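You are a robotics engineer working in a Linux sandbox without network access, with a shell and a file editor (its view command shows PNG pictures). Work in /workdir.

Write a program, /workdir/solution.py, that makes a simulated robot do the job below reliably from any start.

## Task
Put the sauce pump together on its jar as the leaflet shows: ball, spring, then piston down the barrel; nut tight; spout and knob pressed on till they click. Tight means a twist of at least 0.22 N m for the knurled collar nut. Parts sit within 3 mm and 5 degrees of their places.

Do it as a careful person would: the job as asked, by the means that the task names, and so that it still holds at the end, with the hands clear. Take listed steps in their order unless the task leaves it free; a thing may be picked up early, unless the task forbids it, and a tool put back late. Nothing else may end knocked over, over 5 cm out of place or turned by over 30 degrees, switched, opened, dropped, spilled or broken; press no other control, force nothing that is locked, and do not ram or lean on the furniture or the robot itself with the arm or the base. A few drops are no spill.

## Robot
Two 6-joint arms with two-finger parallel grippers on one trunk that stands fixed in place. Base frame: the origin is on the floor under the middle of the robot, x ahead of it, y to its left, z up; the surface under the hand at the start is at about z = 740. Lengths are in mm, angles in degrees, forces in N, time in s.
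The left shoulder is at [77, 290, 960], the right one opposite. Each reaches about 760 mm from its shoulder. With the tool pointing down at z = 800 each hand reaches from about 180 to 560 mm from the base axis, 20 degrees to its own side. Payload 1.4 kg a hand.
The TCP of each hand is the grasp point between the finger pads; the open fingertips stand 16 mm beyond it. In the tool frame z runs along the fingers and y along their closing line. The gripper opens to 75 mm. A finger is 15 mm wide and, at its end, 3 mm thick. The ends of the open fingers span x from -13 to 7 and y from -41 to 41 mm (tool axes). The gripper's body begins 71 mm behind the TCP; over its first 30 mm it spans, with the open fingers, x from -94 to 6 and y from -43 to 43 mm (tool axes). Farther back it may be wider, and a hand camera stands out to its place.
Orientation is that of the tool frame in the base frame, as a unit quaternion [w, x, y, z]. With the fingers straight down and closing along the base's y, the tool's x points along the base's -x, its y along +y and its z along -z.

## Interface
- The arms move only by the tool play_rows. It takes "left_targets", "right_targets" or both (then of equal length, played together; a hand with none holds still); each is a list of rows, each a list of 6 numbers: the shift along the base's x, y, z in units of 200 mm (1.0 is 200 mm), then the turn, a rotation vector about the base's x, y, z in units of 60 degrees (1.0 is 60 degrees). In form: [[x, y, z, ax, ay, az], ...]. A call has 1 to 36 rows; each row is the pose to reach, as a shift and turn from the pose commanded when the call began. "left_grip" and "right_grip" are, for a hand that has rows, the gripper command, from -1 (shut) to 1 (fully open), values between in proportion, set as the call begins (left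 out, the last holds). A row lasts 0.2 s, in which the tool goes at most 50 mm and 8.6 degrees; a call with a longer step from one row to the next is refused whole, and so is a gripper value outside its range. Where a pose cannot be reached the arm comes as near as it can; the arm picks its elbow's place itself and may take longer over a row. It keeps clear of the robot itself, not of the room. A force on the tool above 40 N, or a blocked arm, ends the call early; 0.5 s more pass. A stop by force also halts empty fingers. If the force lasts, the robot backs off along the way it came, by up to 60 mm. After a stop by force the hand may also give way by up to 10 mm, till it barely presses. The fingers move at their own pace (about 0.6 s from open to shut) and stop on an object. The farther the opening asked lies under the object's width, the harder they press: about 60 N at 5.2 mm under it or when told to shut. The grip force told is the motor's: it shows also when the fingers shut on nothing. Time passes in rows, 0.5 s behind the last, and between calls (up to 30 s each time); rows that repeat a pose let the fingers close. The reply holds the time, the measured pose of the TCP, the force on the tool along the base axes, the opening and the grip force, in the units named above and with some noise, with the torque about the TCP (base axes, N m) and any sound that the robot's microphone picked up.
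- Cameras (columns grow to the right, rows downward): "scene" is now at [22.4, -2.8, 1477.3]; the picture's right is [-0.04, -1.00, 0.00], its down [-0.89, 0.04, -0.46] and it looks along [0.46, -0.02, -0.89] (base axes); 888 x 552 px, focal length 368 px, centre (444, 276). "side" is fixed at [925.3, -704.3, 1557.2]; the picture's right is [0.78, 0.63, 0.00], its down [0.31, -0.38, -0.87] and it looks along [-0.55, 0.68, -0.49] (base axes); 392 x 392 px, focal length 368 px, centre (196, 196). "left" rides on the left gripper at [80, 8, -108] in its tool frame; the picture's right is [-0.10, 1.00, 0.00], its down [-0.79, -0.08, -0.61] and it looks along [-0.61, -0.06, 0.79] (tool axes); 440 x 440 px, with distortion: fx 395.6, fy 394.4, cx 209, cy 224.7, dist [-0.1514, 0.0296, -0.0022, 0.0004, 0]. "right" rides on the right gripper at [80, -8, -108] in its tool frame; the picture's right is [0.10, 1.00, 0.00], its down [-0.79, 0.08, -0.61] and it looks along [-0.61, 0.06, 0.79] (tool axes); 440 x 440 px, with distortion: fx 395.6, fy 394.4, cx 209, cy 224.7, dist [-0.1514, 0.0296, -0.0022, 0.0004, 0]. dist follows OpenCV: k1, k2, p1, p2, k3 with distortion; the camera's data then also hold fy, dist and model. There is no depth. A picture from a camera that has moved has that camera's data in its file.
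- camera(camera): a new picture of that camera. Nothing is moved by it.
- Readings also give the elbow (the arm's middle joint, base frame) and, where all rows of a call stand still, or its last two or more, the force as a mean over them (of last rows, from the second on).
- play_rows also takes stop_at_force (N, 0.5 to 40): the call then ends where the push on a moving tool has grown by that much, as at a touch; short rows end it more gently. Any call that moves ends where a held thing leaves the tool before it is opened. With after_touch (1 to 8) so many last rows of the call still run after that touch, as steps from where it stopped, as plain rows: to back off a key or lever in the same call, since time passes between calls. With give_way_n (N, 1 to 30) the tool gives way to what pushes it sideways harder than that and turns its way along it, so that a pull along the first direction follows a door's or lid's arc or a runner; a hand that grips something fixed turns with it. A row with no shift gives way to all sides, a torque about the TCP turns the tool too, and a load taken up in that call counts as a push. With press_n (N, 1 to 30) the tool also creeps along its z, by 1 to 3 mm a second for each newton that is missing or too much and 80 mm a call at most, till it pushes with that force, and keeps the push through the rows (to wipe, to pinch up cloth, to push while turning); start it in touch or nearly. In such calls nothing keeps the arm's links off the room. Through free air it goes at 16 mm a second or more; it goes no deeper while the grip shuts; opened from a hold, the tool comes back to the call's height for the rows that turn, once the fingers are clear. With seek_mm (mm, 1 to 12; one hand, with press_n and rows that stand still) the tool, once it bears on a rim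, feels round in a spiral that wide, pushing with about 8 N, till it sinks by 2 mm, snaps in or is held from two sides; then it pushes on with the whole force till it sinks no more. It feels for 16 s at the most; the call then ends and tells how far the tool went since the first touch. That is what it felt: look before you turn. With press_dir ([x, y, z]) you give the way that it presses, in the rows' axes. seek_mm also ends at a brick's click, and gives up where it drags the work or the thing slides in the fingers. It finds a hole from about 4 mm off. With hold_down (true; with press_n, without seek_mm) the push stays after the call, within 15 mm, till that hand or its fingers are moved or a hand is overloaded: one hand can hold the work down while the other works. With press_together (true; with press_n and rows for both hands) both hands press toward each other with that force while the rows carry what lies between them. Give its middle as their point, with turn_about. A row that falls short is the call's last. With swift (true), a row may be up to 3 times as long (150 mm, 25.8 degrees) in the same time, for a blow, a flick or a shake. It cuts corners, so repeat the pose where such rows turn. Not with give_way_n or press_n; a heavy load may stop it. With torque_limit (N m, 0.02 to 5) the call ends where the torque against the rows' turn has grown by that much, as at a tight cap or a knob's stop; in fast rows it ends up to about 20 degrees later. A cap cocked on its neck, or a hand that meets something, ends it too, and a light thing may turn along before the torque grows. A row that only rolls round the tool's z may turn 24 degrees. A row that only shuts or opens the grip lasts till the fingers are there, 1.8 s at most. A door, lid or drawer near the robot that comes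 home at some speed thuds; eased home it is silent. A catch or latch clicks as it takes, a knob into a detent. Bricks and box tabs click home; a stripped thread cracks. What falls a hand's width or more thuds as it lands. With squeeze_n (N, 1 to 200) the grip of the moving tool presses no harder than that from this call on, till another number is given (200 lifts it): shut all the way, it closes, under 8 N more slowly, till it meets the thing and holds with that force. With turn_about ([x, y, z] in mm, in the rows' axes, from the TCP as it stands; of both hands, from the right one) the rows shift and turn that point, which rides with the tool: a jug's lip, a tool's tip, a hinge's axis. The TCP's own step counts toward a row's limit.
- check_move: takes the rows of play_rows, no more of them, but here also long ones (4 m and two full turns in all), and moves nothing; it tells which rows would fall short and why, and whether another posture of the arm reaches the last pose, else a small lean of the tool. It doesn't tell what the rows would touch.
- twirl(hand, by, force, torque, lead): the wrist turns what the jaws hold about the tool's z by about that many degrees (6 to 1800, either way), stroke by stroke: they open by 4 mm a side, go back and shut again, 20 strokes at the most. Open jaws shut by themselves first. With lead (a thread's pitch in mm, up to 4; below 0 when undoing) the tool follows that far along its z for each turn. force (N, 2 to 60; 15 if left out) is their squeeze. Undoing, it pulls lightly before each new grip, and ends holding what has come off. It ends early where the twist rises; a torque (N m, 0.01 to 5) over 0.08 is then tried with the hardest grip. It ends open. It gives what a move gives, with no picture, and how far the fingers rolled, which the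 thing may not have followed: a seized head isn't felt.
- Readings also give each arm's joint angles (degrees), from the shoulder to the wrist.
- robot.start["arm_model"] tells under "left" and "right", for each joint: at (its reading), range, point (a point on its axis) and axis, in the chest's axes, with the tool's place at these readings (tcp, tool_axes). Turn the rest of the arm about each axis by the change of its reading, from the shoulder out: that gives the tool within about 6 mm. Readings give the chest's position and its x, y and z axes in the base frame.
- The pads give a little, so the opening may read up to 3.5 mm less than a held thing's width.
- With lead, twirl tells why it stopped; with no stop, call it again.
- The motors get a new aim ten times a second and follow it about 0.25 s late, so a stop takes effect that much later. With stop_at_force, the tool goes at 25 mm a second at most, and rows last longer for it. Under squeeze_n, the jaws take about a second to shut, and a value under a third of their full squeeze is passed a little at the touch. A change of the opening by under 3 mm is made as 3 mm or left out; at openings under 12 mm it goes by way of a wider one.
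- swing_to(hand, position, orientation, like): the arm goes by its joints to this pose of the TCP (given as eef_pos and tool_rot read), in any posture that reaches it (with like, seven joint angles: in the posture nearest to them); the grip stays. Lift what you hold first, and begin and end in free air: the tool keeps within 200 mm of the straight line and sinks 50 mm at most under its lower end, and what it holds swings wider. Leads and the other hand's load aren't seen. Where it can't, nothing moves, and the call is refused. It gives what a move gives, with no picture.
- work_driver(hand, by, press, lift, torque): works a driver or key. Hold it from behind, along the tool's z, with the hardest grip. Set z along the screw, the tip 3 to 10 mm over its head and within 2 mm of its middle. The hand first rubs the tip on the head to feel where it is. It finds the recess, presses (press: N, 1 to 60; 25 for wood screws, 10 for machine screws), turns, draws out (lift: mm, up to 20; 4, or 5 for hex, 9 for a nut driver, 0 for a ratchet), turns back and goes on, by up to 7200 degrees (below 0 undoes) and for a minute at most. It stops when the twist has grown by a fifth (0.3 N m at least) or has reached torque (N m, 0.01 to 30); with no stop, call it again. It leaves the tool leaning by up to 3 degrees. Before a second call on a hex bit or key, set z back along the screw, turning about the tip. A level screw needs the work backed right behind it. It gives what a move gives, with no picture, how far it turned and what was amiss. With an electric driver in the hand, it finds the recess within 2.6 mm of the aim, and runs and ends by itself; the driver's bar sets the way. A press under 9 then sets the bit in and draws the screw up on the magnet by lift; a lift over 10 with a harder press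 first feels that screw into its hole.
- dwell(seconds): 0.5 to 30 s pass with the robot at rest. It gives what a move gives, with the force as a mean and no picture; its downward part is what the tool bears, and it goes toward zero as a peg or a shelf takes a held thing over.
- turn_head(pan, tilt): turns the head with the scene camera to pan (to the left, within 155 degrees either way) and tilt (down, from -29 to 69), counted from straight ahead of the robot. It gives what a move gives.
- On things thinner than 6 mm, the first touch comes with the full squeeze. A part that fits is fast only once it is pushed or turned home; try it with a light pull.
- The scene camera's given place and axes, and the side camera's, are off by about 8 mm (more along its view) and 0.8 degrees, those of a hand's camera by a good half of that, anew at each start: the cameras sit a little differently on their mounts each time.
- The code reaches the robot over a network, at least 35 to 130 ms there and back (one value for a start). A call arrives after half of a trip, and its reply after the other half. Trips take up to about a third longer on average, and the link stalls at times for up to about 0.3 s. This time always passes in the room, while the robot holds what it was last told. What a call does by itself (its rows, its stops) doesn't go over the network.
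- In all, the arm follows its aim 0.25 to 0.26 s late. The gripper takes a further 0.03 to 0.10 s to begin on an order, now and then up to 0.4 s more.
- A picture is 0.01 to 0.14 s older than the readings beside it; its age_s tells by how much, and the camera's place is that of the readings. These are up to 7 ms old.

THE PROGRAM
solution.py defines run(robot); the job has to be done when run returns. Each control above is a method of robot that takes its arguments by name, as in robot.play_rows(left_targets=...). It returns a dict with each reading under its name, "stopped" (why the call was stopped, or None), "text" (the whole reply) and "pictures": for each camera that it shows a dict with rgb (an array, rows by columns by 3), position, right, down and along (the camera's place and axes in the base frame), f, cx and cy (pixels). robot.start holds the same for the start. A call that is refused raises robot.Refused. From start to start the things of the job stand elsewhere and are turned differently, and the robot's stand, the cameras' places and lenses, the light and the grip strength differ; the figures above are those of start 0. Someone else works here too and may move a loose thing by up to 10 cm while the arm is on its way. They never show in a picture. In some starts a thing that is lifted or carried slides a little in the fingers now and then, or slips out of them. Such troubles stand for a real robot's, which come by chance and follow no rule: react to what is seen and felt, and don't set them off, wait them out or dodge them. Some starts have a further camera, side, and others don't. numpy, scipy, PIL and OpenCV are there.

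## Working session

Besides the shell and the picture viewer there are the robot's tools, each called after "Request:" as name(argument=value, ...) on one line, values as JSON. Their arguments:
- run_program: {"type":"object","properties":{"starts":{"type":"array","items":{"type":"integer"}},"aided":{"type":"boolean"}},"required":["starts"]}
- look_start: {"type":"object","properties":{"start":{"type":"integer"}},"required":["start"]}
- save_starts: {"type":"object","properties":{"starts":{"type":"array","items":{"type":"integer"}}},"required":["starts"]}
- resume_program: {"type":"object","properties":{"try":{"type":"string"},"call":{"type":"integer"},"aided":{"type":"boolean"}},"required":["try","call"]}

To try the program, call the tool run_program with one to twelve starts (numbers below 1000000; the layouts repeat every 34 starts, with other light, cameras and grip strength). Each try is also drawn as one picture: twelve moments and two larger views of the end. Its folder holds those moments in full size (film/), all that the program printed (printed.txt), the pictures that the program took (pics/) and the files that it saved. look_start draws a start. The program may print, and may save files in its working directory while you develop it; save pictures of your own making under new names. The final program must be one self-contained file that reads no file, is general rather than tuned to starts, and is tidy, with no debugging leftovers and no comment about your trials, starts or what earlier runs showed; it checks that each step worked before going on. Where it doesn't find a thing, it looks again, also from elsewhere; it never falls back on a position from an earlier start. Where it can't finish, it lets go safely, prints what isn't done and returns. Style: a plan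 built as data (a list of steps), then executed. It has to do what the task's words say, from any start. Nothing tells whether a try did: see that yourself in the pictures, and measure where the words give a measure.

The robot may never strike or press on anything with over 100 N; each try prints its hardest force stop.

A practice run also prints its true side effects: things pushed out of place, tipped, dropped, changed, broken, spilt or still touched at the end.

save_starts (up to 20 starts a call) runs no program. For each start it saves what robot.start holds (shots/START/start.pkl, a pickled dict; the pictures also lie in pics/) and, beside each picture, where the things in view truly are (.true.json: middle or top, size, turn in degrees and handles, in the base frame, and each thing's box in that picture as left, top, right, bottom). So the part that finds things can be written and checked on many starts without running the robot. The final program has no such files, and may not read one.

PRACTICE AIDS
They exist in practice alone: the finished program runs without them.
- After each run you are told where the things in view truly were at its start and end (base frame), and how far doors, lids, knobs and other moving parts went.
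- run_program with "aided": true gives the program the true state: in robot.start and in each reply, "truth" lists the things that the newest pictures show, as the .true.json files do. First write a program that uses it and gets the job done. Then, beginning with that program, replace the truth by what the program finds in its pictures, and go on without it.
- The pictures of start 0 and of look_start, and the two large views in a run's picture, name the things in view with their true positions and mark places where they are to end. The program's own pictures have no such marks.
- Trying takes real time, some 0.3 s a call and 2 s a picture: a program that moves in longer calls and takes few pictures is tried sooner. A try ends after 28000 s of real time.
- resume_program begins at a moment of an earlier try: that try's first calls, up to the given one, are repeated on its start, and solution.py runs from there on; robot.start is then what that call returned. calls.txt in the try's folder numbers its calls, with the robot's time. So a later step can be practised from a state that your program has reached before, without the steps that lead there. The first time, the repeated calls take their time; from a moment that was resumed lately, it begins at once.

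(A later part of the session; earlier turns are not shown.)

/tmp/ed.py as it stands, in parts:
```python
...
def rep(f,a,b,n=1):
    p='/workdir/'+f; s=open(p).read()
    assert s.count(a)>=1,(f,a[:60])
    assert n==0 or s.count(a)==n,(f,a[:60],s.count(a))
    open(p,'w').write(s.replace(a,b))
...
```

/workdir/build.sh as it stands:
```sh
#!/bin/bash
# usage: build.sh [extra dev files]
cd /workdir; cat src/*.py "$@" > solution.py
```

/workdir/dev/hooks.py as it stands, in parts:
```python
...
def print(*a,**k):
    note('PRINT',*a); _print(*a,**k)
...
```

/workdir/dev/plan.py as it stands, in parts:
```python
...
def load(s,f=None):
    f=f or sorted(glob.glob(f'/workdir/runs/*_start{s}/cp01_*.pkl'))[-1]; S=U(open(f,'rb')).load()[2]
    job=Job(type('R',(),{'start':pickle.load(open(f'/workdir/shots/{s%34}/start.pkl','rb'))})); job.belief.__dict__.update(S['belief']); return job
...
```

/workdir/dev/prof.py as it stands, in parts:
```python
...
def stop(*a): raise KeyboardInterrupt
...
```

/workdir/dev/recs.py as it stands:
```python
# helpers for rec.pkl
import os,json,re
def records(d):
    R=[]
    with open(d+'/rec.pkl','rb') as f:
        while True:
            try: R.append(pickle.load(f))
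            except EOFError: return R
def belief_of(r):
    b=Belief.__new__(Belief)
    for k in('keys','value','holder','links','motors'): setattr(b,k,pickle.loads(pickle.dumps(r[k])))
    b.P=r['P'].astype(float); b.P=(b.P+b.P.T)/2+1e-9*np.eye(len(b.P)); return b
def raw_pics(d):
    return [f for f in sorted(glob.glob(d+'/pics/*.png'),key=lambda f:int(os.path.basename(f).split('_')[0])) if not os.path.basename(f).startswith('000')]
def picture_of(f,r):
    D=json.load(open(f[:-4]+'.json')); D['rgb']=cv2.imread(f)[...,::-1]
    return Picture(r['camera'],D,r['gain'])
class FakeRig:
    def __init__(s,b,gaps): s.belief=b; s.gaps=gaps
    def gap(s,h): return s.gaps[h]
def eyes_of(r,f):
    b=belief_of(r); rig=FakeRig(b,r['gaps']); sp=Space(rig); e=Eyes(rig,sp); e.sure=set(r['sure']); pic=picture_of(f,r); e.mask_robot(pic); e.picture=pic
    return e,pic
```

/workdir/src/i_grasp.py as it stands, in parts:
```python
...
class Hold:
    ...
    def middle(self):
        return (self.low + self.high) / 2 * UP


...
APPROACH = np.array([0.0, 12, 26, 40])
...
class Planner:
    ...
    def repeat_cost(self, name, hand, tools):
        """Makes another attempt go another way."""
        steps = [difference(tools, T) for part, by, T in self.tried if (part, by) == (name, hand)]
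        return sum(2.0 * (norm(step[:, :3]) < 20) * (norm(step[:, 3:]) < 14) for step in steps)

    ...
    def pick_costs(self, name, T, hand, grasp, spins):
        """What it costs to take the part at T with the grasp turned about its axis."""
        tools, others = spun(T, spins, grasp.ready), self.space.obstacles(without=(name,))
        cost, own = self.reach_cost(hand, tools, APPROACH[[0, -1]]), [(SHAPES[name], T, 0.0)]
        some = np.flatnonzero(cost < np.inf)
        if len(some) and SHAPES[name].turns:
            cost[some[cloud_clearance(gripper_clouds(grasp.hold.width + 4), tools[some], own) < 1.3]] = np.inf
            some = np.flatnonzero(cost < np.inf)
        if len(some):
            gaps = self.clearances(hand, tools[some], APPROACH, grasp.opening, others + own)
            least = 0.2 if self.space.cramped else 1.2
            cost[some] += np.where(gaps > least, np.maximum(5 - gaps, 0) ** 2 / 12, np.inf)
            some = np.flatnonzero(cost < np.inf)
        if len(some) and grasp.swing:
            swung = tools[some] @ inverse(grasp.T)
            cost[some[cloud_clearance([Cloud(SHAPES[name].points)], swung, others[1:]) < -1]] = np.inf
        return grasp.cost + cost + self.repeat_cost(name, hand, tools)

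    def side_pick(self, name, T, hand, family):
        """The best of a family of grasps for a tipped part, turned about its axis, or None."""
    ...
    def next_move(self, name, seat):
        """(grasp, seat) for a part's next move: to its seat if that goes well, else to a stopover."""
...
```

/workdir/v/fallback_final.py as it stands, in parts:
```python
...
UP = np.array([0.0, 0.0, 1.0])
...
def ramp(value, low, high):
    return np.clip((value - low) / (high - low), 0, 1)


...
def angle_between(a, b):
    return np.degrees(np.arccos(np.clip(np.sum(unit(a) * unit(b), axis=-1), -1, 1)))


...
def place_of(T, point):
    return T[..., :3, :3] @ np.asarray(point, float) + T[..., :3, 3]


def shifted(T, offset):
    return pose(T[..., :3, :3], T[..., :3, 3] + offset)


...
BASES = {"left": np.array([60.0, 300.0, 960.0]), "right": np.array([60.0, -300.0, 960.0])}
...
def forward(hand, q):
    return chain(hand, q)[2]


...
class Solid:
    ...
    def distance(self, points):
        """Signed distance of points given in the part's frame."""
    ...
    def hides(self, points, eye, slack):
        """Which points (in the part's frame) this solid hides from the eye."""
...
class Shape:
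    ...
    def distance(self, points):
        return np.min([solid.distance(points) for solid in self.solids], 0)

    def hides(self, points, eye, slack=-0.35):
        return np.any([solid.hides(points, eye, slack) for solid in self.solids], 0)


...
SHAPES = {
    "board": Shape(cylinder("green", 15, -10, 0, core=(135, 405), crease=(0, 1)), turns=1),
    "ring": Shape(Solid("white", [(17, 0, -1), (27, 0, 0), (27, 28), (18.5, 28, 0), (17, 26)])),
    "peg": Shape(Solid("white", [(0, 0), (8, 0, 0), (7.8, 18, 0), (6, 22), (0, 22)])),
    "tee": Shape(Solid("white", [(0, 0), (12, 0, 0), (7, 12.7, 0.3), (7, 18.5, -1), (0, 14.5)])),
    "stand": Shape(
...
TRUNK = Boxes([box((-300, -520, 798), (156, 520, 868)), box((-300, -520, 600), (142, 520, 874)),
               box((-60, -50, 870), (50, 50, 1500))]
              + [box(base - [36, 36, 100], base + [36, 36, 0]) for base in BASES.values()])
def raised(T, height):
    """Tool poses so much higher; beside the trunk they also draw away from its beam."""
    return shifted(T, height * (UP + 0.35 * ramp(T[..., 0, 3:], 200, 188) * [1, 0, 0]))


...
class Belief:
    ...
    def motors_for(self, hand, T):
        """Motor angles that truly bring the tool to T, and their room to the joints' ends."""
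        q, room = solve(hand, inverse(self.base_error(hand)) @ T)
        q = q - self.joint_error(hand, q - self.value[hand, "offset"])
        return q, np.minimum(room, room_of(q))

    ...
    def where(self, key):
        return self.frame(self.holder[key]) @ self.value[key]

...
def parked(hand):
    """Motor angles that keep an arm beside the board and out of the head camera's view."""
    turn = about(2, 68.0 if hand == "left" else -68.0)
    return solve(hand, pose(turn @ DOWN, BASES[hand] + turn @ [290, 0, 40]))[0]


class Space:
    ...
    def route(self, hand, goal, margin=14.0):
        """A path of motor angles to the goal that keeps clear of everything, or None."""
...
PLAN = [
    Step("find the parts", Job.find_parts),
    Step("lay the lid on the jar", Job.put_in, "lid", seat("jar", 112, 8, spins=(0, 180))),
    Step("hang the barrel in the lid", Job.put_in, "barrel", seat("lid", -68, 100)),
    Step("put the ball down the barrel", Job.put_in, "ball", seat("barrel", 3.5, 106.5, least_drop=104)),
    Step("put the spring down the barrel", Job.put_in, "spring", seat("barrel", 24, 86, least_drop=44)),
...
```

```bash
cd /workdir && cat src/h_eyes.py src/h_scout.py
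```

```text
# ---------------------------------------------------------------- looking

# Things in the order in which they are matched: the plainest first.
TRACKED = ["jar", "lid", "board", "nut", "ring", "barrel", "bush", "spout", "piston", "knob",
           "tee", "peg", "spring", "ball", "leaflet"]


def bar(a, b, radius):
    """Corners of a square bar from a to b."""
    return carry(pose(turn_onto(UP, unit(b - a)), a), box((-radius, -radius, -radius),
                                                          (radius, radius, norm(b - a) + radius)))


def fit_noise(shape, T):
    """What no fit can be sure of: most of all its distance, which follows from its size."""
    centre = place_of(T, shape.middle)
    along = np.r_[centre * 0.3 / min(shape.size, shape.width, 80), 0, 0, 0]
    return FIT_NOISE * max(1, centre[2] / 200) ** 2 + np.outer(along, along)


class Eyes:
    """Takes pictures and matches the things in them to the estimate."""

    def __init__(self, rig, space):
        self.rig, self.space, self.belief = rig, space, rig.belief
        self.sure = set()  # the things that have been made sure of
        self.gains, self.picture = {}, None
        self.finger_fits = {hand: 0 for hand in BASES}

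    def turn_head(self, pan, tilt):
        self.rig.take(self.rig.ask("turn_head", pan=pan, tilt=tilt))
        self.belief.forget("scene")

    def shoot(self, camera):
        data = self.rig.ask("camera", camera=camera)["pictures"][camera]
        picture = Picture(camera, data, self.gains.get(camera))
        self.gains[camera] = picture.gain
        if camera in BASES:
            self.belief.follow(camera, camera_pose(data) @ inverse(self.belief.nominal_mount[camera]))
            self.fit_fingers(picture)
        elif camera not in self.belief.value:
            T = camera_pose(data)
            axes = in_axes(T[:3, :3])
            self.belief.put(camera, T, axes @ spread_of(6, 12, 0.7, 0.7) @ axes.T)
        self.mask_robot(picture)
        self.picture = picture
        return picture

    def fit_fingers(self, picture):
        hand = picture.camera
        if self.rig.gap(hand) > 20 and not self.space.load(hand) and self.finger_fits[hand] < 8:
            fit = self.match(picture, hand + " fingers", Fingers(self.rig.gap(hand)), ())
            self.finger_fits[hand] += fit is not None and fit.accepted

    def mask_robot(self, picture):
        into_camera = inverse(self.belief.where(picture.camera))
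        for hand in BASES:
            points, axes, T = self.belief.arm_at(hand, self.belief.links[hand])
            pieces = [carry(T, piece) for piece in gripper_pieces(self.rig.gap(hand))]
            if hand == picture.camera:
                pieces = pieces[:6]
            else:
                bones = skeleton(points, axes)
                pieces += [bar(a, b, 38) for a, b in zip(bones, bones[1:])]
            for piece in pieces:
                picture.block(carry(into_camera, piece), 3)
        if picture.camera not in BASES:
            picture.block(carry(into_camera, box((-50, -450, 700), (146, 450, 868))), 4)

    def hiders(self, name, camera):
        """The other things that may stand before this one, in the camera's frame."""
        into_camera = inverse(self.belief.where(camera))
        return [(SHAPES[other], into_camera @ self.belief.where(other)) for other in self.space.things()
                if other not in (name, "board")] + [(TRUNK, into_camera)] * (camera in BASES)

    def match(self, picture, key, shape, others, least=0.55):
        """Fits one thing and, if the fit is good, takes it into the estimate."""
        expected, H = self.belief.relative(key, picture.camera)
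        noise = fit_noise(shape, expected) + LOOSE_FIT.get(key, 0.0)
        fit = fit_shape(picture, shape, expected, H @ self.belief.P @ H.T + noise, others)
        if fit is not None and fit.matched > least and fit.surprise < 28:
            self.belief.update(H, difference(fit.T, expected), fit.information, noise)
            fit.accepted = True
        return fit

    def in_sight(self, picture, name):
        """What share of a thing's outline the picture should show."""
        shape = SHAPES[name]
        T = inverse(self.belief.where(picture.camera)) @ self.belief.where(name)
        centre = place_of(T, shape.middle)
        half = picture.size / 2 / picture.focal
        if centre[2] < 30 or np.any(np.abs(centre[:2]) > 1.1 * half * centre[2] + shape.radius):
            return 0.0
        if shape.radius * picture.focal[0] / centre[2] < 4.5:
            return 0.0
        view = View(picture, shape, T, self.hiders(name, picture.camera))
        return view.share() if len(view.rows) >= 10 else 0.0

    def track(self, picture, names, least=0.55):
        """The fits of those of the things that the picture shows well enough."""
        fits = {}
        for name in names:
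            if name in self.belief.value and self.in_sight(picture, name) > LEAST_SHARE.get(name, 0.25):
                fit = self.match(picture, name, SHAPES[name], self.hiders(name, picture.camera), least)
                if fit is not None:
                    fits[name] = fit
        return fits

    def agreement(self, picture, name):
        """What share of a thing's edges can be matched; the estimate stays as it is."""
        fit = self.track(picture, [name], np.inf).get(name)
        return fit.matched if fit else 0.0

    @staticmethod
    def sees(fits, name):
        return name in fits and fits[name].accepted

    def look(self, camera, without=None):
        """Takes a picture and matches the things made sure of."""
        return self.track(self.shoot(camera), [name for name in TRACKED if name in self.sure - {without}])

    def hidden(self, name, places):
        """For places of a camera, how many of a thing's two ends and middle are behind something."""
        points = carry(self.belief.where(name), np.outer([0.2, 1, 1.8], SHAPES[name].middle))
        lines = points[:, None] + unit(places[:, None] - points)[:, :, None] * np.arange(16, 230, 12)[:, None]
        gaps = TRUNK.distance(lines).min(-1) - 8
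        for shape, X, _ in self.space.obstacles(without=(name, "board"))[1:]:
            gaps = np.minimum(gaps, shape.distance(carry(inverse(X), lines)).min(-1))
        return ramp(gaps, 14, 2).sum(-1)

    def viewpoints(self, hand, point, near, far, radius=40.0, other_arm=None, apart=None, pitch=45.0,
                   floor=0.0, whole=None):
        """Motor angles, best first, from which a hand's camera sees what is round a point.

        other_arm lists postures of the other arm to keep clear of; the view should cross the
        direction apart, look down by about pitch and show all of the thing named whole;
        the tool stays above floor.
        """
        belief, space = self.belief, self.space
        mount = belief.value[hand]
        turns = np.array(list(itertools.product(
            heading(point - BASES[hand]) + np.arange(-90, 91, 15), (-20, 0, 15, 30, 45, 60),
            (0, -40, 40, -80, 80), np.linspace(near, far, 5))))
        R = about(2, turns[:, 0]) @ about(1, -turns[:, 1]) @ about(2, turns[:, 2]) @ DOWN
        ray = mount[:3, :3] @ unit([0.0, -0.16, 1.0])
        T = pose(R, point - (R @ (mount[:3, 3] + turns[:, 3:] * ray)[..., None])[..., 0])
        motors, room = belief.motors_for(hand, T)
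        sight = R @ ray
        cost = ((turns[:, 3] - near) / 60 + np.abs(90 - angle_between(sight, -UP) - pitch) / 25
                + np.maximum(10 - room, 0) / 5 + np.abs(motors - belief.motors[hand]).sum(1) / 250)
        if apart is not None:
            cost += 2 * np.abs(unit(sight[:, :2]) @ unit(apart[:2])) ** 2
        order = np.flatnonzero((room > 3) & (T[:, 2, 3] > floor))
        if whole and len(order):
            cost[order] += 2 * self.hidden(whole, point - sight[order] * turns[order, 3:])
        order = order[np.argsort(cost[order])]
        arms = [o for q in other_arm or [None] for o in space.arm_obstacles(OTHER[hand], q)]
        obstacles, clouds = space.obstacles(hand) + arms, gripper_clouds(OPEN) + space.load(hand)
        for some in np.array_split(order, len(order) // 40 + 1):
            some = some[space.clearance(hand, motors[some], clouds, obstacles) > 16] if len(some) else some
            for i in some:
                line = point - np.outer(np.arange(radius + 10, turns[i, 3], 8), sight[i])
                if min(shape.distance(carry(inverse(X), line)).min()
                       for shape, X, _ in [*obstacles, (TRUNK, pose(), 0.0)]) > 9:
                    yield motors[i]


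LEAST_SHARE = {"board": 0.06, "jar": 0.2, "leaflet": 0.4, "piston": 0.1, "barrel": 0.12, "lid": 0.2}
# How much less than their edges some things' fits are to be trusted.
LOOSE_FIT = {"ball": spread_of(1.5, 3, 0.1, 0.1), "spring": spread_of(0.35, 0.8, 0.5, 0.5),
             "piston": spread_of(0.15, 0.4, 0.35, 0.35),
             "leaflet": spread_of(4, 4, 1, 1), "board": spread_of(0.4, 0.4, 0.1, 0.1)}


# ---------------------------------------------------------------- making sure

PARTS = ("lid", "nut", "bush", "knob", "piston", "barrel", "spout", "spring", "ball")
HEAD_POSES = [(0, 62), (18, 54), (-18, 54), (0, 44)]
OVER_ALL = 885.0  # a tool at this height passes over any part that stands on the board
CONVINCING = {"ball": 0.55, "spring": 0.62}
LABEL = np.array(list(itertools.product([65], np.linspace(-32, 32, 12), np.linspace(48, 86, 8))))


class Scout:
    """Finds each thing and makes sure of it by a close look from another side."""

    def __init__(self, eyes):
        self.eyes, self.finder = eyes, Finder(eyes)
        self.belief, self.space = eyes.belief, eyes.space
        self.found_from = {}  # for things not yet made sure of: the camera and its place
        self.label = 0.0      # evidence that the label is on the jar's +x side

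    def middle(self, name):
        return place_of(self.belief.where(name), SHAPES[name].middle)

    def find(self, picture, name, near=None):
        found = self.finder.find(picture, name, near)
        if found:
            self.eyes.sure.discard(name)
            self.found_from[name] = picture.camera, self.belief.where(picture.camera)[:3, 3]
        return found

    def expect_kept(self, name):
        """Takes a part to be on its fixture until a close look tells."""
        self.belief.put(name, KEPT[name][1], spread_of(0.3, 0.3, 1, 2), KEPT[name][0])
        self.found_from[name] = "scene", self.belief.where("scene")[:3, 3]

    def overview(self):
        """The fits in a picture of the head camera, with the arms out of its view."""
        for hand in BASES:
            self.space.park(hand)
        return self.eyes.look("scene")

    def look_at(self, point, near, far, radius, hands=None, **wishes):
        """A hand camera's picture of a point, or None if no hand gets to see it."""
        floor = 0.0 if self.eyes.sure.issuperset(PARTS) else OVER_ALL
        for hand in hands or sorted(BASES, key=lambda hand: norm(BASES[hand] - point)):
            if self.space.load(hand):
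                continue
            self.space.park(OTHER[hand])
            goals = self.eyes.viewpoints(hand, point, near, far, radius, floor=floor, **wishes)
            if self.space.travel_to_any(hand, goals):
                self.eyes.look(hand)
                for name in list(self.found_from):
                    self.check(self.eyes.picture, name)
                return self.eyes.picture
        return None

    def check(self, picture, name):
        """Makes sure of a thing if this picture bears out the one it was found in."""
        camera, place = self.found_from[name]
        T, middle, eye = self.belief.where(name), self.middle(name), self.belief.where(picture.camera)[:3, 3]
        doubtful = self.belief.holder[name] is None and self.finder.doubtful(name, T)
        if (doubtful and camera == "scene") or angle_between(eye - middle, place - middle) < 22:
            return
        if norm(eye - middle) > 420 or self.eyes.in_sight(picture, name) < 0.55:
            return
        if self.eyes.sees(self.eyes.track(picture, [name], CONVINCING.get(name, 0.7)), name):
            del self.found_from[name]
            self.eyes.sure.add(name)
            T = self.belief.where(name)
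            if doubtful and tilt_of(T) < 4 and name not in STANDING:
                floor = min(BOARD_Z, TABLE_Z, key=lambda z: abs(z - T[2, 3]))
                residual = [floor - T[2, 3], *rotvec(turn_onto(T[:3, 2], UP))[:2]]
                self.belief.insist(self.belief.jacobian(name, T[:3, 3])[2:5], residual, [0.6, 1.0, 1.0])
            self.lay_flat(name)
            note("sure", name, self.middle(name), tilt_of(self.belief.where(name)))

    def lay_flat(self, name):
        """Takes in that both ends of a lying part rest on the table or the board, if they nearly do."""
        lying = abs(tilt_of(self.belief.where(name)) - 90) < 20
        for z, radius in LYING_ON.get(name, ()) if lying else ():
            T = self.belief.where(name)
            point = place_of(T, z * UP - radius * unit(T[2, :3] * [1, 1, 0]))
            gap = point[2] - (BOARD_Z if self.finder.off_board(point[None])[0] < 0 else TABLE_Z)
            if -8 < gap < 4.5:
                self.belief.insist(self.belief.jacobian(name, point)[2:3], np.array([-gap]), [0.5])

    def confirm(self, name):
        """Looks at a thing from close by until two views agree; forgets it if they do not."""
        misses = 0
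        for _ in range(5):
            if name in self.eyes.sure or misses == 2:
                break
            point = self.middle(name)
            picture = self.look_at(point, 240, 380, SHAPES[name].radius, pitch=45 + 15 * misses,
                                   apart=point - self.found_from[name][1], whole=name)
            if picture is None:
                break
            if name not in self.eyes.sure and not self.find(picture, name, (point, 100)):
                self.found_from[name] = self.found_from[name][0], self.belief.where(picture.camera)[:3, 3]
                misses += 1
        if name not in self.eyes.sure:
            self.lose(name)
        return name in self.eyes.sure

    def lose(self, name):
        self.eyes.sure.discard(name)
        self.found_from.pop(name, None)
        self.belief.forget(name)

    def search_pictures(self, last):
        """The overview, then close pictures: first of the last known place and of what is hidden."""
        self.overview()
        yield self.eyes.picture
        grid = itertools.product((-175, 0, 175), np.linspace(-450, 450, 7), [10])
        spots = carry(self.belief.where("board"), list(grid))
        eye = self.belief.where("scene")[:3, 3]
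        jar = self.middle("jar")
        behind_jar = eye + (jar + 45 * UP - eye) * (BOARD_Z - eye[2]) / (jar[2] + 45 - eye[2])
        spots = sorted(spots, key=lambda spot: spot[0] if last is None else norm(spot - last))
        first = [] if last is None else [np.r_[last[:2], BOARD_Z + 15]]
        for spot in first + [behind_jar + 25 * UP] + spots:
            picture = self.look_at(spot, 300, 440, 40, pitch=60, apart=spot - eye)
            if picture is not None:
                yield picture

    def search(self, name, last=None):
        """Looks for a thing anew, all over the table if need be; tells whether it was found."""
        if last is None and name in self.belief.value:
            last = self.middle(name)
        self.lose(name)
        if name in KEPT:
            self.expect_kept(name)
            if self.confirm(name):
                return True
        return any(self.find(picture, name) and self.confirm(name) for picture in self.search_pictures(last))

    def locate(self, name, last=None):
        if not self.search(name, last):
            raise Failed(f"the {name} was not found")

    def find_over(self, name, T, holder, top):
        """Looks for a part at the pose T, or caught up to so high over it; tells whether it is there."""
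        def agreement(height):
            self.belief.place(name, shifted(T, height * UP), spread_of(1.5, 2.5, 3, 5), holder, holder)
            return self.eyes.agreement(picture, name)

        for pitch in (25, 45):
            self.lose(name)
            picture = self.look_at(place_of(T, SHAPES[name].middle + top / 2 * UP), 220, 360, 60, pitch=pitch)
            if picture is not None and agreement(max(np.arange(0, top, 6.0), key=agreement)) > 0.72:
                self.eyes.track(picture, [name])
                self.eyes.sure.add(name)
                return True
        return False

    def recheck(self, name, hand):
        """Makes sure of a thing that a hand has just put down."""
        self.eyes.sure.discard(name)
        T = self.belief.where(name)
        self.belief.loosen(name, self.finder.freedom(name, T))
        self.found_from[name] = hand, self.middle(name) + 300 * UP
        if not self.confirm(name):
            self.locate(name, T[:3, 3])

    def follow_jar(self):
        """Finds the jar again, with what is on it, after it has been moved."""
        for spread in (spread_of(8, 0, 0, 4), spread_of(40, 0, 0, 10), spread_of(20, 0, 0, 40)):
            self.belief.loosen("jar", spread)
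            self.eyes.sure.discard("jar")
            self.overview()
            if self.eyes.sees(self.eyes.track(self.eyes.picture, ["jar"], 0.72), "jar"):
                self.eyes.sure.add("jar")
                return
        raise Failed("the jar was not found")

    def review(self, names):
        """Finds again the jar, and those of these loose parts that are no longer in their places."""
        def missing(fits):
            gone = [name for name, fit in fits.items() if fit.share > 0.5 and fit.matched < 0.45]
            return [name for name in ("jar", *names)
                    if name not in self.eyes.sure or (name in gone and name != "ball")]

        for name in missing(self.eyes.look("scene")) and missing(self.overview()):
            if name == "jar":
                self.follow_jar()
            else:
                self.locate(name)

    def read_label(self, picture):
        T = self.belief.relative("jar", picture.camera)[0]
        dark = np.maximum(picture.colours["black"], picture.colours["brown"])
        for side in (1, -1):
            points = carry(T, LABEL * [side, 1, 1])
            facing = side * T[:3, 0] @ unit(-points.mean(0))
            uv = picture.project(points)
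            seen = picture.shows(uv, points[:, 2])
            for other, X in self.eyes.hiders("jar", picture.camera):
                seen &= ~other.hides(carry(inverse(X), points), inverse(X)[:3, 3], 2)
            if facing > 0.18 and seen.mean() > 0.4:
                u, v = np.rint(uv[seen]).astype(int).T
                self.label += side * facing * seen.mean() * (dark[v, u].mean() - picture.ground[v, u].mean())

    def find_label(self):
        """Turns the estimate of the jar so that its x axis points through the label."""
        for side, hand in itertools.product((1, -1), BASES):
            if abs(self.label) < 0.25:
                jar = self.belief.where("jar")
                point = place_of(jar, LABEL.mean(0) * [side, 1, 1])
                picture = self.look_at(point, 240, 400, 30, [hand], pitch=35, apart=jar[:3, 1])
                if picture is not None:
                    self.read_label(picture)
        note("label", self.label)
        if abs(self.label) < 0.1:
            raise Failed("the jar's label was not seen")
        if self.label < 0:
            self.belief.value["jar"] = self.belief.value["jar"] @ pose(about(2, 180.0))
            self.label = -self.label

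    def find_workplace(self):
        """The overview in which the board, the leaflet and the jar have been found."""
        for hand in BASES:
            self.space.park(hand)
        for pan, tilt in HEAD_POSES:
            self.eyes.turn_head(pan, tilt)
            self.eyes.look("scene")
            picture = self.eyes.picture
            if "board" not in self.eyes.sure and self.finder.find_board(picture):
                self.eyes.sure.update(("board", *FIXTURES))
            for name in ("leaflet", "jar"):
                if "board" in self.eyes.sure and name not in self.eyes.sure and self.finder.find(picture, name):
                    self.eyes.sure.add(name)
            if self.eyes.sure.issuperset(("leaflet", "jar")):
                break
        if "jar" not in self.eyes.sure:
            raise Failed("the jar on its board was not found")
        return picture

    def survey(self):
        """Finds everything; the first close looks also tell how the arms are bent."""
        picture = self.find_workplace()
        self.read_label(picture)
        for name in sorted(PARTS, key=lambda name: name not in KEPT):
            if name in KEPT:
                self.expect_kept(name)
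            else:
                self.find(picture, name)
        for hand, landmark in (("left", "ring"), ("right", "stand")):
            for name, pitch in (("jar", 40), (landmark, 60)):
                picture = self.look_at(self.middle(name), 260, 400, SHAPES[name].radius, [hand], pitch=pitch)
                if picture is not None:
                    self.read_label(picture)
        self.find_label()
        for name in sorted(self.found_from, key=lambda name: self.middle(name)[1]):
            self.confirm(name)
        for name in PARTS:
            if name not in self.eyes.sure:
                self.locate(name)
```

```bash
cd /workdir && cat src/f_rig.py; cat dev/hooks.py; cat dev/plan.py; cat /tmp/a.py 2>/dev/null | head -40; ls runs/036_start209 | grep cp
```

```text
# ---------------------------------------------------------------- moving the arms

ROW_UNITS = np.array([200.0] * 3 + [60.0] * 3)
# Shaking the joints by this much, ever less, frees them from their friction.
SHAKE = 0.85 * np.array([1, 1, -1, 1, 1, 1])
JOINT_STIFFNESS = np.array([80.0, 80, 80, 10, 10, 10])  # N m per radian
OTHER = {"left": "right", "right": "left"}


def paced(hand, path, speed):
    """Rows along a path of motor angles, at most speed mm each, gentle at both ends."""
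    dense = np.vstack([np.linspace(a, b, 16, endpoint=False) for a, b in zip(path, path[1:])] + [path[-1]])
    T = forward(hand, dense)
    steps = difference(T[1:], T[:-1])
    cost = np.max([norm(steps[:, :3]), 5.8 * norm(steps[:, 3:]), 4.0 * np.abs(np.diff(dense, axis=0)).max(1)], 0)
    run = np.r_[0, np.cumsum(cost + 1e-6)]
    count = int(run[-1] / speed + 2.5) if run[-1] > speed / 2 else 1
    pace = np.minimum(np.minimum(np.arange(count) + 1, count - np.arange(count)), 3)
    marks = np.cumsum(pace) / pace.sum() * run[-1]
    return np.stack([np.interp(marks, run, column) for column in dense.T], -1)


class Rig:
    """The robot's controls, with the poses last commanded and the estimate kept up to date."""

    def __init__(self, robot):
        self.robot, self.reply = robot, dict(robot.start)
        self.belief = Belief(robot.start)
        self.aim = {hand: reading_pose(robot.start, hand) for hand in BASES}
        self.adrift = set()  # hands whose command is only roughly known since a stop
        self.opening = {hand: OPEN for hand in BASES}  # before the fingers were last shut
        self.sounds = []

    def gap(self, hand):
        return float(self.reply[hand + "_finger_gap"])

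    def force(self, hand):
        return np.array(self.reply[hand + "_ft_force"], float)

    def twist(self, hand):
        return float(self.reply[hand + "_moment"][2])

    def squeeze(self, hand):
        return float(self.reply[hand + "_finger_force"])

    def heard(self, *words):
        """Whether one of these sounds was picked up since the list of sounds was last cleared."""
        return any(word in sound for sound in self.sounds for word in words)

    def commanded(self, hand):
        return solve(hand, self.aim[hand])[0]

    def ask(self, control, **arguments):
        """Calls one of the robot's controls, and keeps what its microphone has picked up."""
        try:
            reply = getattr(self.robot, control)(**arguments)
        except self.robot.Refused as refusal:
            raise Failed(f"{control} was refused: {refusal}") from None
        self.sounds += [line for line in reply["text"].splitlines() if "heard" in line]
        return reply

    def take(self, reply):
        self.reply.update(reply)
        for hand in BASES:
            self.belief.follow(hand, reading_pose(reply, hand))

    def rows(self, hand, motors):
        rows = difference(forward(hand, motors), self.aim[hand])
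        for before, turn in zip(rows[:, 3:], rows[1:, 3:]):
            if norm(turn - before) > 180:
                turn -= 360 * unit(turn)
        return {hand + "_targets": (rows / ROW_UNITS).tolist()}

    def allows(self, hand, motors):
        """Whether the robot's own check passes these rows."""
        some = np.unique(np.linspace(0, len(motors) - 1, 36).astype(int))
        return "fall short" not in self.ask("check_move", **self.rows(hand, motors[some]))["text"]

    def play(self, hand, motors, grip=None, **options):
        """Plays rows of motor angles, and fails if they are stopped."""
        if grip is not None:
            self.opening[hand] = grip or self.opening[hand]
            options[hand + "_grip"] = float(np.clip(2 * grip / OPEN - 1, -1, 1))
        for first in range(0, len(motors), 20):
            part = np.asarray(motors[first:first + 20])
            reply = self.ask("play_rows", **self.rows(hand, part), **options)
            self.take(reply)
            stop = reply["stopped"] or ("out of reach" if "out of reach" in reply["text"] else None)
            if stop:
                self.aim[hand] = reading_pose(reply, hand)
                self.adrift.add(hand)
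                raise Failed(f"the {hand} arm was stopped: {stop}")
            self.aim[hand] = forward(hand, part[-1])

    def go(self, hand, path, speed=42, hold=1, **options):
        """Follows a path of motor angles."""
        rows = paced(hand, [self.commanded(hand), *path], speed)
        self.play(hand, [*rows] + [rows[-1]] * hold, **options)

    def line(self, hand, T, start=None):
        """Motor angles along the straight way to the tool pose T."""
        start = self.belief.arm_at(hand, self.commanded(hand))[2] if start is None else start
        delta = difference(T, start)
        shares = np.linspace(0, 1, int(norm(delta[:3]) / 12) + 2)[1:]
        motors, room = self.belief.motors_for(hand, np.array([nudged(start, t * delta) for t in shares]))
        if room.min() < -1:
            raise Failed(f"the {hand} arm does not reach")
        return motors

    def rise(self, hand, height, speed=14, **options):
        """Goes up, as far as the arm reaches."""
        T = self.belief.tool(hand)
        heights = np.linspace(0, height, 9)[1:]
        path = []
        for h in heights:
            motors, room = self.belief.motors_for(hand, raised(T, h))
            if room < 0:
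                break
            path.append(motors)
        if path:
            self.go(hand, path, speed, **options)

    @staticmethod
    def shake(motors, size=1.0):
        return [motors + share * SHAKE for share in [*np.linspace(size, 0, 9) * (-1) ** np.arange(9), 0]]

    def settle(self, hand, T, within=0.6, point=(0.0, 0.0, 0.0), by_way_of=None):
        """Brings the tool, in free air, to T, and its point (tool frame) exactly so."""
        aim = T
        for _ in range(5):
            path, speed = (self.line(hand, aim), 25) if by_way_of is None else (by_way_of, 42)
            rows, by_way_of = paced(hand, [self.commanded(hand), *path], speed), None
            self.play(hand, [*rows[:-1], *self.shake(rows[-1])])
            self.belief.links[hand] = self.belief.motors[hand]
            if hand in self.adrift:
                self.adrift.remove(hand)
                self.aim[hand] = reading_pose(self.reply, hand)
            miss = difference(self.belief.tool(hand) @ pose(p=point), T @ pose(p=point))
            if norm(miss[:3] * [1, 1, 0.6]) < within and norm(miss[3:]) < 0.7:
                return
            aim = shifted(aim, -0.5 * np.clip(miss[:3], -3, 3))

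    def set_gap(self, hand, gap, squeeze=None):
        options = {} if squeeze is None else {"squeeze_n": squeeze}
        self.play(hand, [self.commanded(hand)], grip=gap, **options)

    def pushing(self, hand, motors, point, force):
        """The motor angles that make the soft arm, held at these, exert a force at a point."""
        points, axes, _ = self.belief.arm_at(hand, motors)
        torques = np.cross(axes, (point - points) / 1000) @ force
        return motors + torques / JOINT_STIFFNESS / RAD



# ---- dev hooks
import time,pickle,traceback
np.set_printoptions(precision=1,suppress=True,linewidth=200)
SH={'sauce pump jar':'jar','pump lid':'lid','pump barrel':'barrel','steel valve ball':'ball','pump spring':'spring','pump piston':'piston','yellow guide bush':'bush','knurled collar nut':'nut','pump spout':'spout','brown pump knob':'knob','green pump board':'board','sauce pump leaflet':'leaflet'}
LOG=open('log.txt','w'); TRUTH={}; NPIC=[0]; NCALL=[0]; T0=time.time(); STEP0=[0]; LIMIT=330
def note(*a):
    _print('[%d]'%NCALL[0],*[round(float(x),2) if isinstance(x,(float,np.floating)) else x for x in a],file=LOG,flush=True)
_print=print
def print(*a,**k):
    note('PRINT',*a); _print(*a,**k)
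class Spy:
    def __init__(s,robot): s.r=robot; s.start=robot.start; s.Refused=robot.Refused; s.see(robot.start)
    def see(s,r):
        for t in r.get('truth') or []: TRUTH[SH.get(t['name'],t['name'])]=t
    def __getattr__(s,n):
        def f(**k):
            if NCALL[0]-STEP0[0]>LIMIT: raise RuntimeError('watchdog')
            NCALL[0]+=1; r=getattr(s.r,n)(**k); s.see(r)
            if n=='check_move' and 'fall short' in r['text']: note('CHECK',r['text'][:160].replace('\n',' '))
            if n not in('camera','check_move','turn_head'):
                if r.get('stopped') or n!='play_rows' or 'out of reach' in r['text'] or 'sound' in r['text'] or 'hear' in r['text']:
                    note('REPLY',n,r.get('stopped'),' | '.join(l for l in r['text'].split('\n') if not l.startswith(('left_','right_','chest','head','time_s','stops so','left joints','right joints')))[:300])
            return r
        return f
PEND=[None]
def flush():
    if PEND[0] is None: return
    im,name,txt=PEND[0]; PEND[0]=None
    if 'scene' not in name: im=np.ascontiguousarray(im[::-1,::-1])
    cv2.imwrite(name,im[...,::-1],[cv2.IMWRITE_JPEG_QUALITY,80])
_shoot=Eyes.shoot
def shoot(s,camera):
    flush(); NPIC[0]+=1; PEND[0]=None; pic=_shoot(s,camera); b=s.belief
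    with open('rec.pkl','ab') as f: pickle.dump(dict(n=NPIC[0],camera=camera,keys=b.keys,value=b.value,holder=b.holder,links=b.links,motors=b.motors,P=b.P.astype(np.float32),sure=s.sure,gain=pic.gain,gaps={h:s.rig.gap(h) for h in BASES}),f)
    im=cv2.resize((255*(pic.rgb/255)**.75).astype(np.uint8),None,fx=2,fy=2,interpolation=cv2.INTER_CUBIC)
    m=cv2.resize((pic.clear<9e3).astype(np.uint8),None,fx=2,fy=2,interpolation=cv2.INTER_NEAREST); im[(m>0)&(cv2.erode(m,np.ones((3,3)))==0)]=(0,255,255)
    PEND[0]=(im,'o%03d_%s.jpg'%(NPIC[0],camera),[]); return pic
Eyes.shoot=shoot
_track=Eyes.track
def track(s,pic,names,*a,**k):
    fits=_track(s,pic,names,*a,**k); b=s.belief
    if a and a[0]>1: return fits
    if fits: note('pic',NPIC[0],pic.camera,' '.join('%s%s %.2f/%.0f'%('' if f.accepted else '!',n,f.matched,f.surprise) for n,f in fits.items()))
    for n,f in fits.items():
        v=View(pic,SHAPES[n],b.relative(n,pic.camera)[0],s.hiders(n,pic.camera))
        if len(v.rows)==0 or PEND[0] is None: continue
        P_,uv,_=v.lines(v.T)
        for u in uv[pic.shows(uv,P_[:,2])]: cv2.circle(PEND[0][0],tuple(np.rint((u+.5)*2-.5).astype(int).tolist()),1,(255,0,255) if f.accepted else (255,0,0),-1)
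    return fits
Eyes.track=track
def tell(b,names):
    for n in names:
        if n in TRUTH and n in b.value: t=TRUTH[n]; T=b.where(n); note('TRUTH',n,t['centre'],t['foot_top_z'],'yaw',t['yaw'],'tilt',t.get('tilt'),'belief',place_of(T,SHAPES[n].middle),T[2,3],heading(T[:3,0])+90,tilt_of(T))
def checkpoint(job,k):
    rig=job.rig; r,pic=rig.robot,job.eyes.picture; rig.robot=job.eyes.picture=None
    rig.reply={a:v for a,v in rig.reply.items() if a not in('pictures','truth')}
    D=lambda o,skip:{a:v for a,v in o.__dict__.items() if a not in skip}
    links=('rig','belief','space','eyes','planner','scout','finder','robot')
    S={a:D(o,links) for a,o in dict(job=job,rig=rig,belief=job.belief,eyes=job.eyes,scout=job.scout,space=job.space).items()}
    S['job']={**S['job'],'fitted':list(job.fitted),'held':None,'grasp':None,'pressing':None}
    pickle.dump((k,NPIC[0],S),open('cp%02d_%d.pkl'%(k,NCALL[0]),'wb')); rig.robot=r; job.eyes.picture=pic
def restore(robot,f):
    NCALL[0]=int(f.split('_')[-1][:-4]); spy=Spy(robot); spy.start=pickle.load(open('/workdir/shots/%d/start.pkl'%(int(f.split('start')[1].split('/')[0])%34),'rb'))
    job=Job(spy); k,NPIC[0],S=pickle.load(open(f,'rb'))
    for a,o in dict(job=job,rig=job.rig,belief=job.belief,eyes=job.eyes,scout=job.scout,space=job.space).items(): o.__dict__.update(S[a])
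    job.fitted={s.part:s.seat for s in PLAN[:k] if s.part}
    return job,k
RESUME=None; UNTIL=UNTIL2=99
def run(robot):
    res=RESUME and robot.start['time_s']>3
    job,k=restore(robot,RESUME) if res else (Job(Spy(robot)),0)
    try:
        for number,step in enumerate(PLAN):
            if number<k or number>=(UNTIL2 if res else UNTIL): continue
            STEP0[0]=NCALL[0]; note('#### STEP',number,step.text,'t',job.rig.reply['time_s'],'real',round(time.time()-T0))
            if not carry_out(job,step):
                job.give_up(); print('not done: from',step.text); return
            tell(job.belief,[step.part] if step.part else PARTS if number==0 else [])
            checkpoint(job,number+1)
        print('The pump is together.' if number<UNTIL or res else 'stopped early')
    except Exception:
        note('CRASH',traceback.format_exc()[-900:]); _print('CRASH')
    finally: flush(); note('END t',job.rig.reply['time_s'],'real',round(time.time()-T0))
# plan only the tipped parts of surveyed layouts: plan.py starts...
exec(open('/workdir/dev/lib.py').read())
import os
def note(*a): pass
class U(pickle.Unpickler):
    def find_class(s,m,n):
        try: return super().find_class(m,n)
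        except Exception: return globals()[n]
def load(s,f=None):
    f=f or sorted(glob.glob(f'/workdir/runs/*_start{s}/cp01_*.pkl'))[-1]; S=U(open(f,'rb')).load()[2]
    job=Job(type('R',(),{'start':pickle.load(open(f'/workdir/shots/{s%34}/start.pkl','rb'))})); job.belief.__dict__.update(S['belief']); return job
if __name__=='__main__':
  for s in map(int,sys.argv[1:]):
    job=load(s); b=job.belief
    for st in PLAN[1:]:
        n=st.part
        if not n or st.action is Job.screw_tight: continue
        if n in LYING and abs(tilt_of(b.where(n))-90)<20: job.scout.lay_flat(n)
        if tilt_of(b.where(n))>8:
            t=time.time(); out='S%d %s %s tilt %.0f dir %.0f:'%(s,n,job.scout.middle(n).round(),tilt_of(b.where(n)),heading(b.where(n)[:3,2]))
            for k in range(4):
                try: g,stop=job.planner.next_move(n,st.seat)
                except Failed as e: out+=' FAIL'; break
                tool=b.where(n)@g.T
                out+=' | %s %.1f lean %.0f s%.0f vert %.0f sw %.0f -> %s'%(g.hand[0],g.cost,angle_between(g.T[:3,2],-UP)*(1 if g.T[2,0]<=1e-6 else -1),(g.hold.low+g.hold.high)/2,angle_between(tool[:3,2],-UP),g.swing,stop.holder or ('lie%.0f'%heading(stop.T[:3,2]) if tilt_of(stop.T)>30 else 'stand')+str(stop.T[:2,3].round()))
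                if stop.holder: break
                b.place(n,stop.T,np.eye(6))
            print(out,'%.0fs'%(time.time()-t),flush=True)
        b.place(n,job.planner.seat_pose(st.seat),np.eye(6),st.seat.holder,st.seat.holder)
exec(open('/workdir/dev/plan.py').read().split("if __name__")[0]); exec(open('/workdir/dev/recs.py').read())
np.set_printoptions(precision=1,suppress=True,linewidth=200)
for s,run in ((175,'032'),(176,'032'),(141,'030'),(142,'030')):
  for dx in (0,-5,-9):
    job=load(s,glob.glob(f'runs/{run}_start{s}/cp06_*')[0]); b=job.belief
    b.value['bush']=shifted(b.value['bush'],[dx,0,0])
    for h in BASES: job.rig.aim[h]=forward(h,parked(h)); b.links[h]=b.motors[h]=parked(h)
    out=[]
    for k in range(3):
        try: g,stop=job.planner.next_move('bush',PLAN[6].seat)
        except Failed: out.append('FAIL'); break
        T=b.where('bush')@g.ready; job.planner.tried.append(('bush',g.hand,T))
        q=b.motors_for(g.hand,raised(T,40))[0]; path=job.space.route(g.hand,q)
        out.append('%s %.1f w%d x%.0f v%.0f %s%s %s'%(g.hand[0],g.cost,g.hold.width,T[0,3],angle_between(T[:3,2],-UP),stop.holder,'C'*job.space.cramped,len(path) if path else 'NOWAY'))
    print(s,dx,job.scout.middle('bush'),out,flush=True)
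cp01_57.pkl
cp02_93.pkl
cp03_143.pkl
cp04_184.pkl
cp05_232.pkl
cp06_280.pkl
cp07_375.pkl
cp08_421.pkl
cp09_505.pkl
cp10_553.pkl
cp11_592.pkl
cp12_597.pkl
```

```bash
cd /workdir && cp -r src v/src_036 && sed -n '/STEP 6/,/STEP 7/p' runs/036_start209/log.txt | grep -v ' pic ' | cut -c1-200 | head -60; cat dev/ed.py
```

```text
[280] #### STEP 6 slide the bush down the rod t 511.7 real 689
[281] == bush right 5.45 lean 45.0 w 41 to barrel
[283] TRACE 
[283] PRINT slide the bush down the rod: no free way for the left arm
[288] == bush left 5.17 lean 45.0 w 21 to barrel
[293] TRACE 
[293] PRINT slide the bush down the rod: the bush is not where it was
[301] find bush 2 0.46: 0.67/0.75/0.88
[305] find bush 1 0.48: 0.69/0.88/1.00
[312] find bush 0 None
[319] find bush 1 0.67: 0.77/0.90/1.00
[322] sure bush [181.2  34.8 755.1] 31.38
[322] == bush left 6.71 lean 45.0 w 21 to barrel
[331] REPLY play_rows None left hand out of reach, approached as far as the arm can: row 4 (row 4: the arm would meet the robot's body; short by 3.0 mm and 1.0 degrees)
[331] TRACE 
[331] PRINT slide the bush down the rod: the left arm was stopped: out of reach
[336] == bush right 7.05 lean 58.0 w 41 to barrel
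[351] at grasp bush [-0.1 -0.2 -0.8 -0.2  0.  -0.1]
[352] gap 40.0 26.1
[354] load right 0.81 0.81
[354] in hand [ 0.7  0.1 -1.1 -0.1  1.8 -0.1] 40.0
[362] load right 0.89 0.89
[363] in hand [ 1.6  0.1 -2.  -0.3  2.3 -0.5] 40.0
[363] miss [-0.6  3.  23.5 -1.2  0.7  0.4]
[365] load right 0.89 0.89
[366] in hand [ 1.6  0.1 -2.  -0.3  2.6 -0.4] 40.0
[366] miss [ 0.3 -0.1  0.6  0.2 -0.6 -0. ]
[367] entry [ 0.9 -0.8 63.7 -0.6  0.4 95.8] [0.8 0.3 0. ] drop 3.0
[368] down [ 0.7 -0.4 56.4 -0.3 -0.1 95.8] [0.6 0.5 0.8]
[369] down [ 0.7  0.2 44.2 -0.2 -0.4 95.8] [ 0.2 -0.3  1.1]
[370] down [ 0.7  0.7 25.2 -0.1 -0.5 95.8] [-0.2 -0.4  0.6]
[371] down [ 1.1  0.3  4.  -0.2 -0.4 95.7] [0.8 1.8 0. ]
[375] seated bush [ 0.5 -0.4  0.2] 0.36 95.55
[375] TRUTH bush [389.0, -40.0, 910.0] [898.0, 922.0] yaw 146.0 tilt 0 belief [389.  -41.1 911. ] 898.8 139.47 0.32
[375] #### STEP 7 set the nut on the lid's neck t 687.8 real 902
import sys
def rep(f,a,b,n=1):
    p='/workdir/'+f; s=open(p).read()
    assert s.count(a)>=1,(f,a[:60])
    assert n==0 or s.count(a)==n,(f,a[:60],s.count(a))
    open(p,'w').write(s.replace(a,b))
def between(f,a,b,new):
    p='/workdir/'+f; s=open(p).read(); i=s.index(a); j=s.index(b,i) if b else len(s)
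    open(p,'w').write(s[:i]+new+s[j:])
```

```bash
cd /workdir && cat > /tmp/e.py <<'EOF'
exec(open('/workdir/dev/ed.py').read())
rep('src/i_grasp.py','''        return grasp.cost + cost + self.repeat_cost(name, hand, tools)

    def side_pick''','''        cameras = (raised(tools, APPROACH[-1]) @ self.belief.value[hand])[:, :3, 3]
        unseen = TRUNK.hides(cameras, place_of(T, SHAPES[name].middle), 14)
        return grasp.cost + cost + 2.5 * unseen + self.repeat_cost(name, hand, tools)

    def side_pick''')
EOF
python3 /tmp/e.py; ./build.sh dev/hooks.py; cat > /tmp/a.py <<'EOF'
exec(open('/workdir/dev/plan.py').read().split("if __name__")[0]); exec(open('/workdir/dev/recs.py').read())
np.set_printoptions(precision=1,suppress=True,linewidth=200)
for s,run in ((209,'036'),(175,'032'),(176,'032'),(141,'030'),(142,'030')):
  for dx in (0,-5):
    job=load(s,glob.glob(f'runs/{run}_start{s}/cp06_*')[0]); b=job.belief
    b.value['bush']=shifted(b.value['bush'],[dx,0,0])
    for h in BASES: job.rig.aim[h]=forward(h,parked(h)); b.links[h]=b.motors[h]=parked(h)
    out=[]
    for k in range(3):
        try: g,stop=job.planner.next_move('bush',PLAN[6].seat)
        except Failed: out.append('FAIL'); break
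        T=b.where('bush')@g.ready; job.planner.tried.append(('bush',g.hand,T))
        q=b.motors_for(g.hand,raised(T,40))[0]; path=job.space.route(g.hand,q)
        cam=(raised(T,40)@b.value[g.hand])[:3,3]
        out.append('%s %.1f w%d x%.0f v%.0f L%.0f cam%s %s%s %s'%(g.hand[0],g.cost,g.hold.width,T[0,3],angle_between(T[:3,2],-UP),angle_between(g.T[:3,2],-UP),cam.round(),stop.holder,'C'*job.space.cramped,len(path) if path else 'NOWAY'))
    print(s,dx,job.scout.middle('bush'),out,flush=True)
EOF
time python3 /tmp/a.py
```

```text
209 0 [182.   35.2 754.9] ['r 7.9 w41 x179 v12 L45 cam[133.  25. 937.] barrel 4', 'l 8.0 w41 x179 v12 L45 cam[141.  35. 925.] barrel 3', 'r 9.9 w41 x179 v12 L45 cam[133.  25. 937.] barrel 4']
209 -5 [177.   35.2 754.9] ['l 8.3 w41 x174 v12 L45 cam[136.  35. 925.] barrel 3', 'l 10.3 w41 x174 v12 L45 cam[136.  35. 925.] barrel 3', 'l 12.3 w41 x174 v12 L45 cam[136.  35. 925.] barrel 3']
175 0 [176.9  39.6 755.5] ['l 7.4 w21 x169 v13 L45 cam[128.  49. 931.] barrel 3', 'r 7.9 w41 x174 v13 L45 cam[130.  28. 930.] barrel 4', 'l 9.4 w21 x169 v13 L45 cam[128.  49. 931.] barrel 3']
175 -5 [171.9  39.6 755.5] ['l 8.0 w41 x169 v13 L45 cam[128.  49. 923.] barrel 3', 'l 10.0 w41 x169 v13 L45 cam[128.  49. 923.] barrel 3', 'l 12.0 w41 x169 v13 L45 cam[128.  49. 923.] barrel 3']
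176 0 [179.3 -40.5 755.3] ['l 6.7 w21 x171 v14 L45 cam[135. -36. 930.] barrel 4', 'l 6.8 w21 x171 v14 L45 cam[132. -25. 928.] barrel 3', 'r 7.8 w41 x176 v11 L45 cam[131. -45. 928.] barrel 3']
176 -5 [174.3 -40.5 755.3] ['l 6.9 w21 x166 v11 L45 cam[129. -30. 930.] barrel 3', 'r 8.2 w41 x171 v11 L45 cam[126. -45. 928.] barrel 3', 'l 8.2 w21 x165 v26 L58 cam[153. -20. 936.] barrel 3']
141 0 [182.4  35.7 756.8] ['r 6.7 w41 x176 v26 L58 cam[168.  30. 933.] barrel 5', 'l 7.7 w21 x175 v13 L45 cam[142.  46. 932.] barrel 3', 'r 8.7 w41 x176 v26 L58 cam[168.  30. 933.] barrel 4']
141 -5 [177.4  35.7 756.8] ['l 7.9 w41 x174 v13 L45 cam[141.  46. 923.] barrel 3', 'l 9.9 w41 x174 v13 L45 cam[141.  46. 923.] barrel 3', 'l 11.9 w41 x174 v13 L45 cam[141.  46. 923.] barrel 3']
142 0 [180.1 -40.9 755.2] ['l 6.8 w21 x172 v13 L45 cam[132. -31. 937.] barrel 3', 'r 7.2 w21 x172 v13 L45 cam[133. -44. 931.] barrel 3', 'l 8.2 w21 x172 v27 L58 cam[158. -21. 944.] barrel 3']
142 -5 [175.1 -40.9 755.2] ['l 7.8 w21 x167 v13 L45 cam[127. -31. 937.] barrel 3', 'r 7.9 w41 x172 v13 L45 cam[132. -44. 923.] barrel 3', 'l 9.2 w21 x167 v27 L58 cam[153. -21. 944.] barrel 3']
real	1m30.760s
user	1m29.660s
sys	0m0.250s
```

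```bash
cd /workdir && cat > /tmp/e.py <<'EOF'
exec(open('/workdir/dev/ed.py').read())
rep('src/i_grasp.py','''        unseen = TRUNK.hides(cameras, place_of(T, SHAPES[name].middle), 14)
        return grasp.cost + cost + 2.5 * unseen + self.repeat_cost(name, hand, tools)
''','''        sight = np.linspace(cameras, place_of(T, SHAPES[name].middle), 30)[:20]
        cost += 3 * ramp(TRUNK.distance(sight).min(0), 12, -4)  # the trunk should not hide the part
        return grasp.cost + cost + self.repeat_cost(name, hand, tools)
''')
EOF
python3 /tmp/e.py; ./build.sh dev/hooks.py; time python3 /tmp/a.py
```

```text
209 0 [182.   35.2 754.9] ['r 7.0 w41 x176 v25 L58 cam[161.  25. 945.] barrel 4', 'l 8.0 w41 x179 v12 L45 cam[141.  35. 925.] barrel 3', 'r 9.0 w41 x176 v25 L58 cam[161.  25. 945.] barrel 5']
209 -5 [177.   35.2 754.9] ['l 8.8 w41 x174 v12 L45 cam[136.  35. 925.] barrel 3', 'l 10.8 w41 x174 v12 L45 cam[136.  35. 925.] barrel 3', 'l 12.8 w41 x174 v12 L45 cam[136.  35. 925.] barrel 3']
175 0 [176.9  39.6 755.5] ['r 7.6 w41 x171 v26 L58 cam[156.  28. 938.] barrel 5', 'l 7.9 w21 x169 v13 L45 cam[128.  49. 931.] barrel 3', 'r 9.6 w41 x171 v26 L58 cam[156.  28. 938.] barrel 4']
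175 -5 [171.9  39.6 755.5] ['l 8.5 w41 x169 v13 L45 cam[128.  49. 923.] barrel 3', 'l 10.5 w41 x169 v13 L45 cam[128.  49. 923.] barrel 3', 'l 12.5 w41 x169 v13 L45 cam[128.  49. 923.] barrel 3']
176 0 [179.3 -40.5 755.3] ['l 5.8 w21 x170 v24 L58 cam[160. -31. 938.] barrel 5', 'r 6.6 w21 x170 v26 L58 cam[152. -56. 945.] barrel 3', 'l 6.7 w21 x170 v30 L58 cam[154. -11. 933.] barrel 3']
176 -5 [174.3 -40.5 755.3] ['l 6.7 w21 x165 v24 L58 cam[155. -31. 938.] barrel 3', 'l 8.5 w41 x171 v14 L45 cam[131. -26. 920.] barrel 3', 'l 8.7 w21 x165 v24 L58 cam[155. -31. 938.] barrel 3']
141 0 [182.4  35.7 756.8] ['r 6.7 w41 x176 v26 L58 cam[168.  30. 933.] barrel 5', 'l 7.1 w41 x179 v13 L45 cam[146.  46. 923.] barrel 3', 'r 8.7 w41 x176 v26 L58 cam[168.  30. 933.] barrel 4']
141 -5 [177.4  35.7 756.8] ['l 8.0 w41 x174 v13 L45 cam[141.  46. 923.] barrel 3', 'l 10.0 w41 x174 v13 L45 cam[141.  46. 923.] barrel 3', 'l 12.0 w41 x174 v13 L45 cam[141.  46. 923.] barrel 3']
142 0 [180.1 -40.9 755.2] ['l 5.6 w21 x172 v26 L58 cam[160. -31. 946.] barrel 5', 'r 6.0 w21 x172 v27 L58 cam[158. -55. 939.] barrel 3', 'l 6.4 w21 x172 v30 L58 cam[154. -11. 942.] barrel 3']
142 -5 [175.1 -40.9 755.2] ['l 7.4 w41 x169 v26 L58 cam[158. -31. 936.] barrel 5', 'r 8.4 w41 x172 v13 L45 cam[132. -44. 923.] barrel 3', 'l 8.5 w41 x172 v15 L45 cam[129. -27. 928.] barrel 3']
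real	1m32.974s
user	1m32.914s
sys	0m0.148s
```

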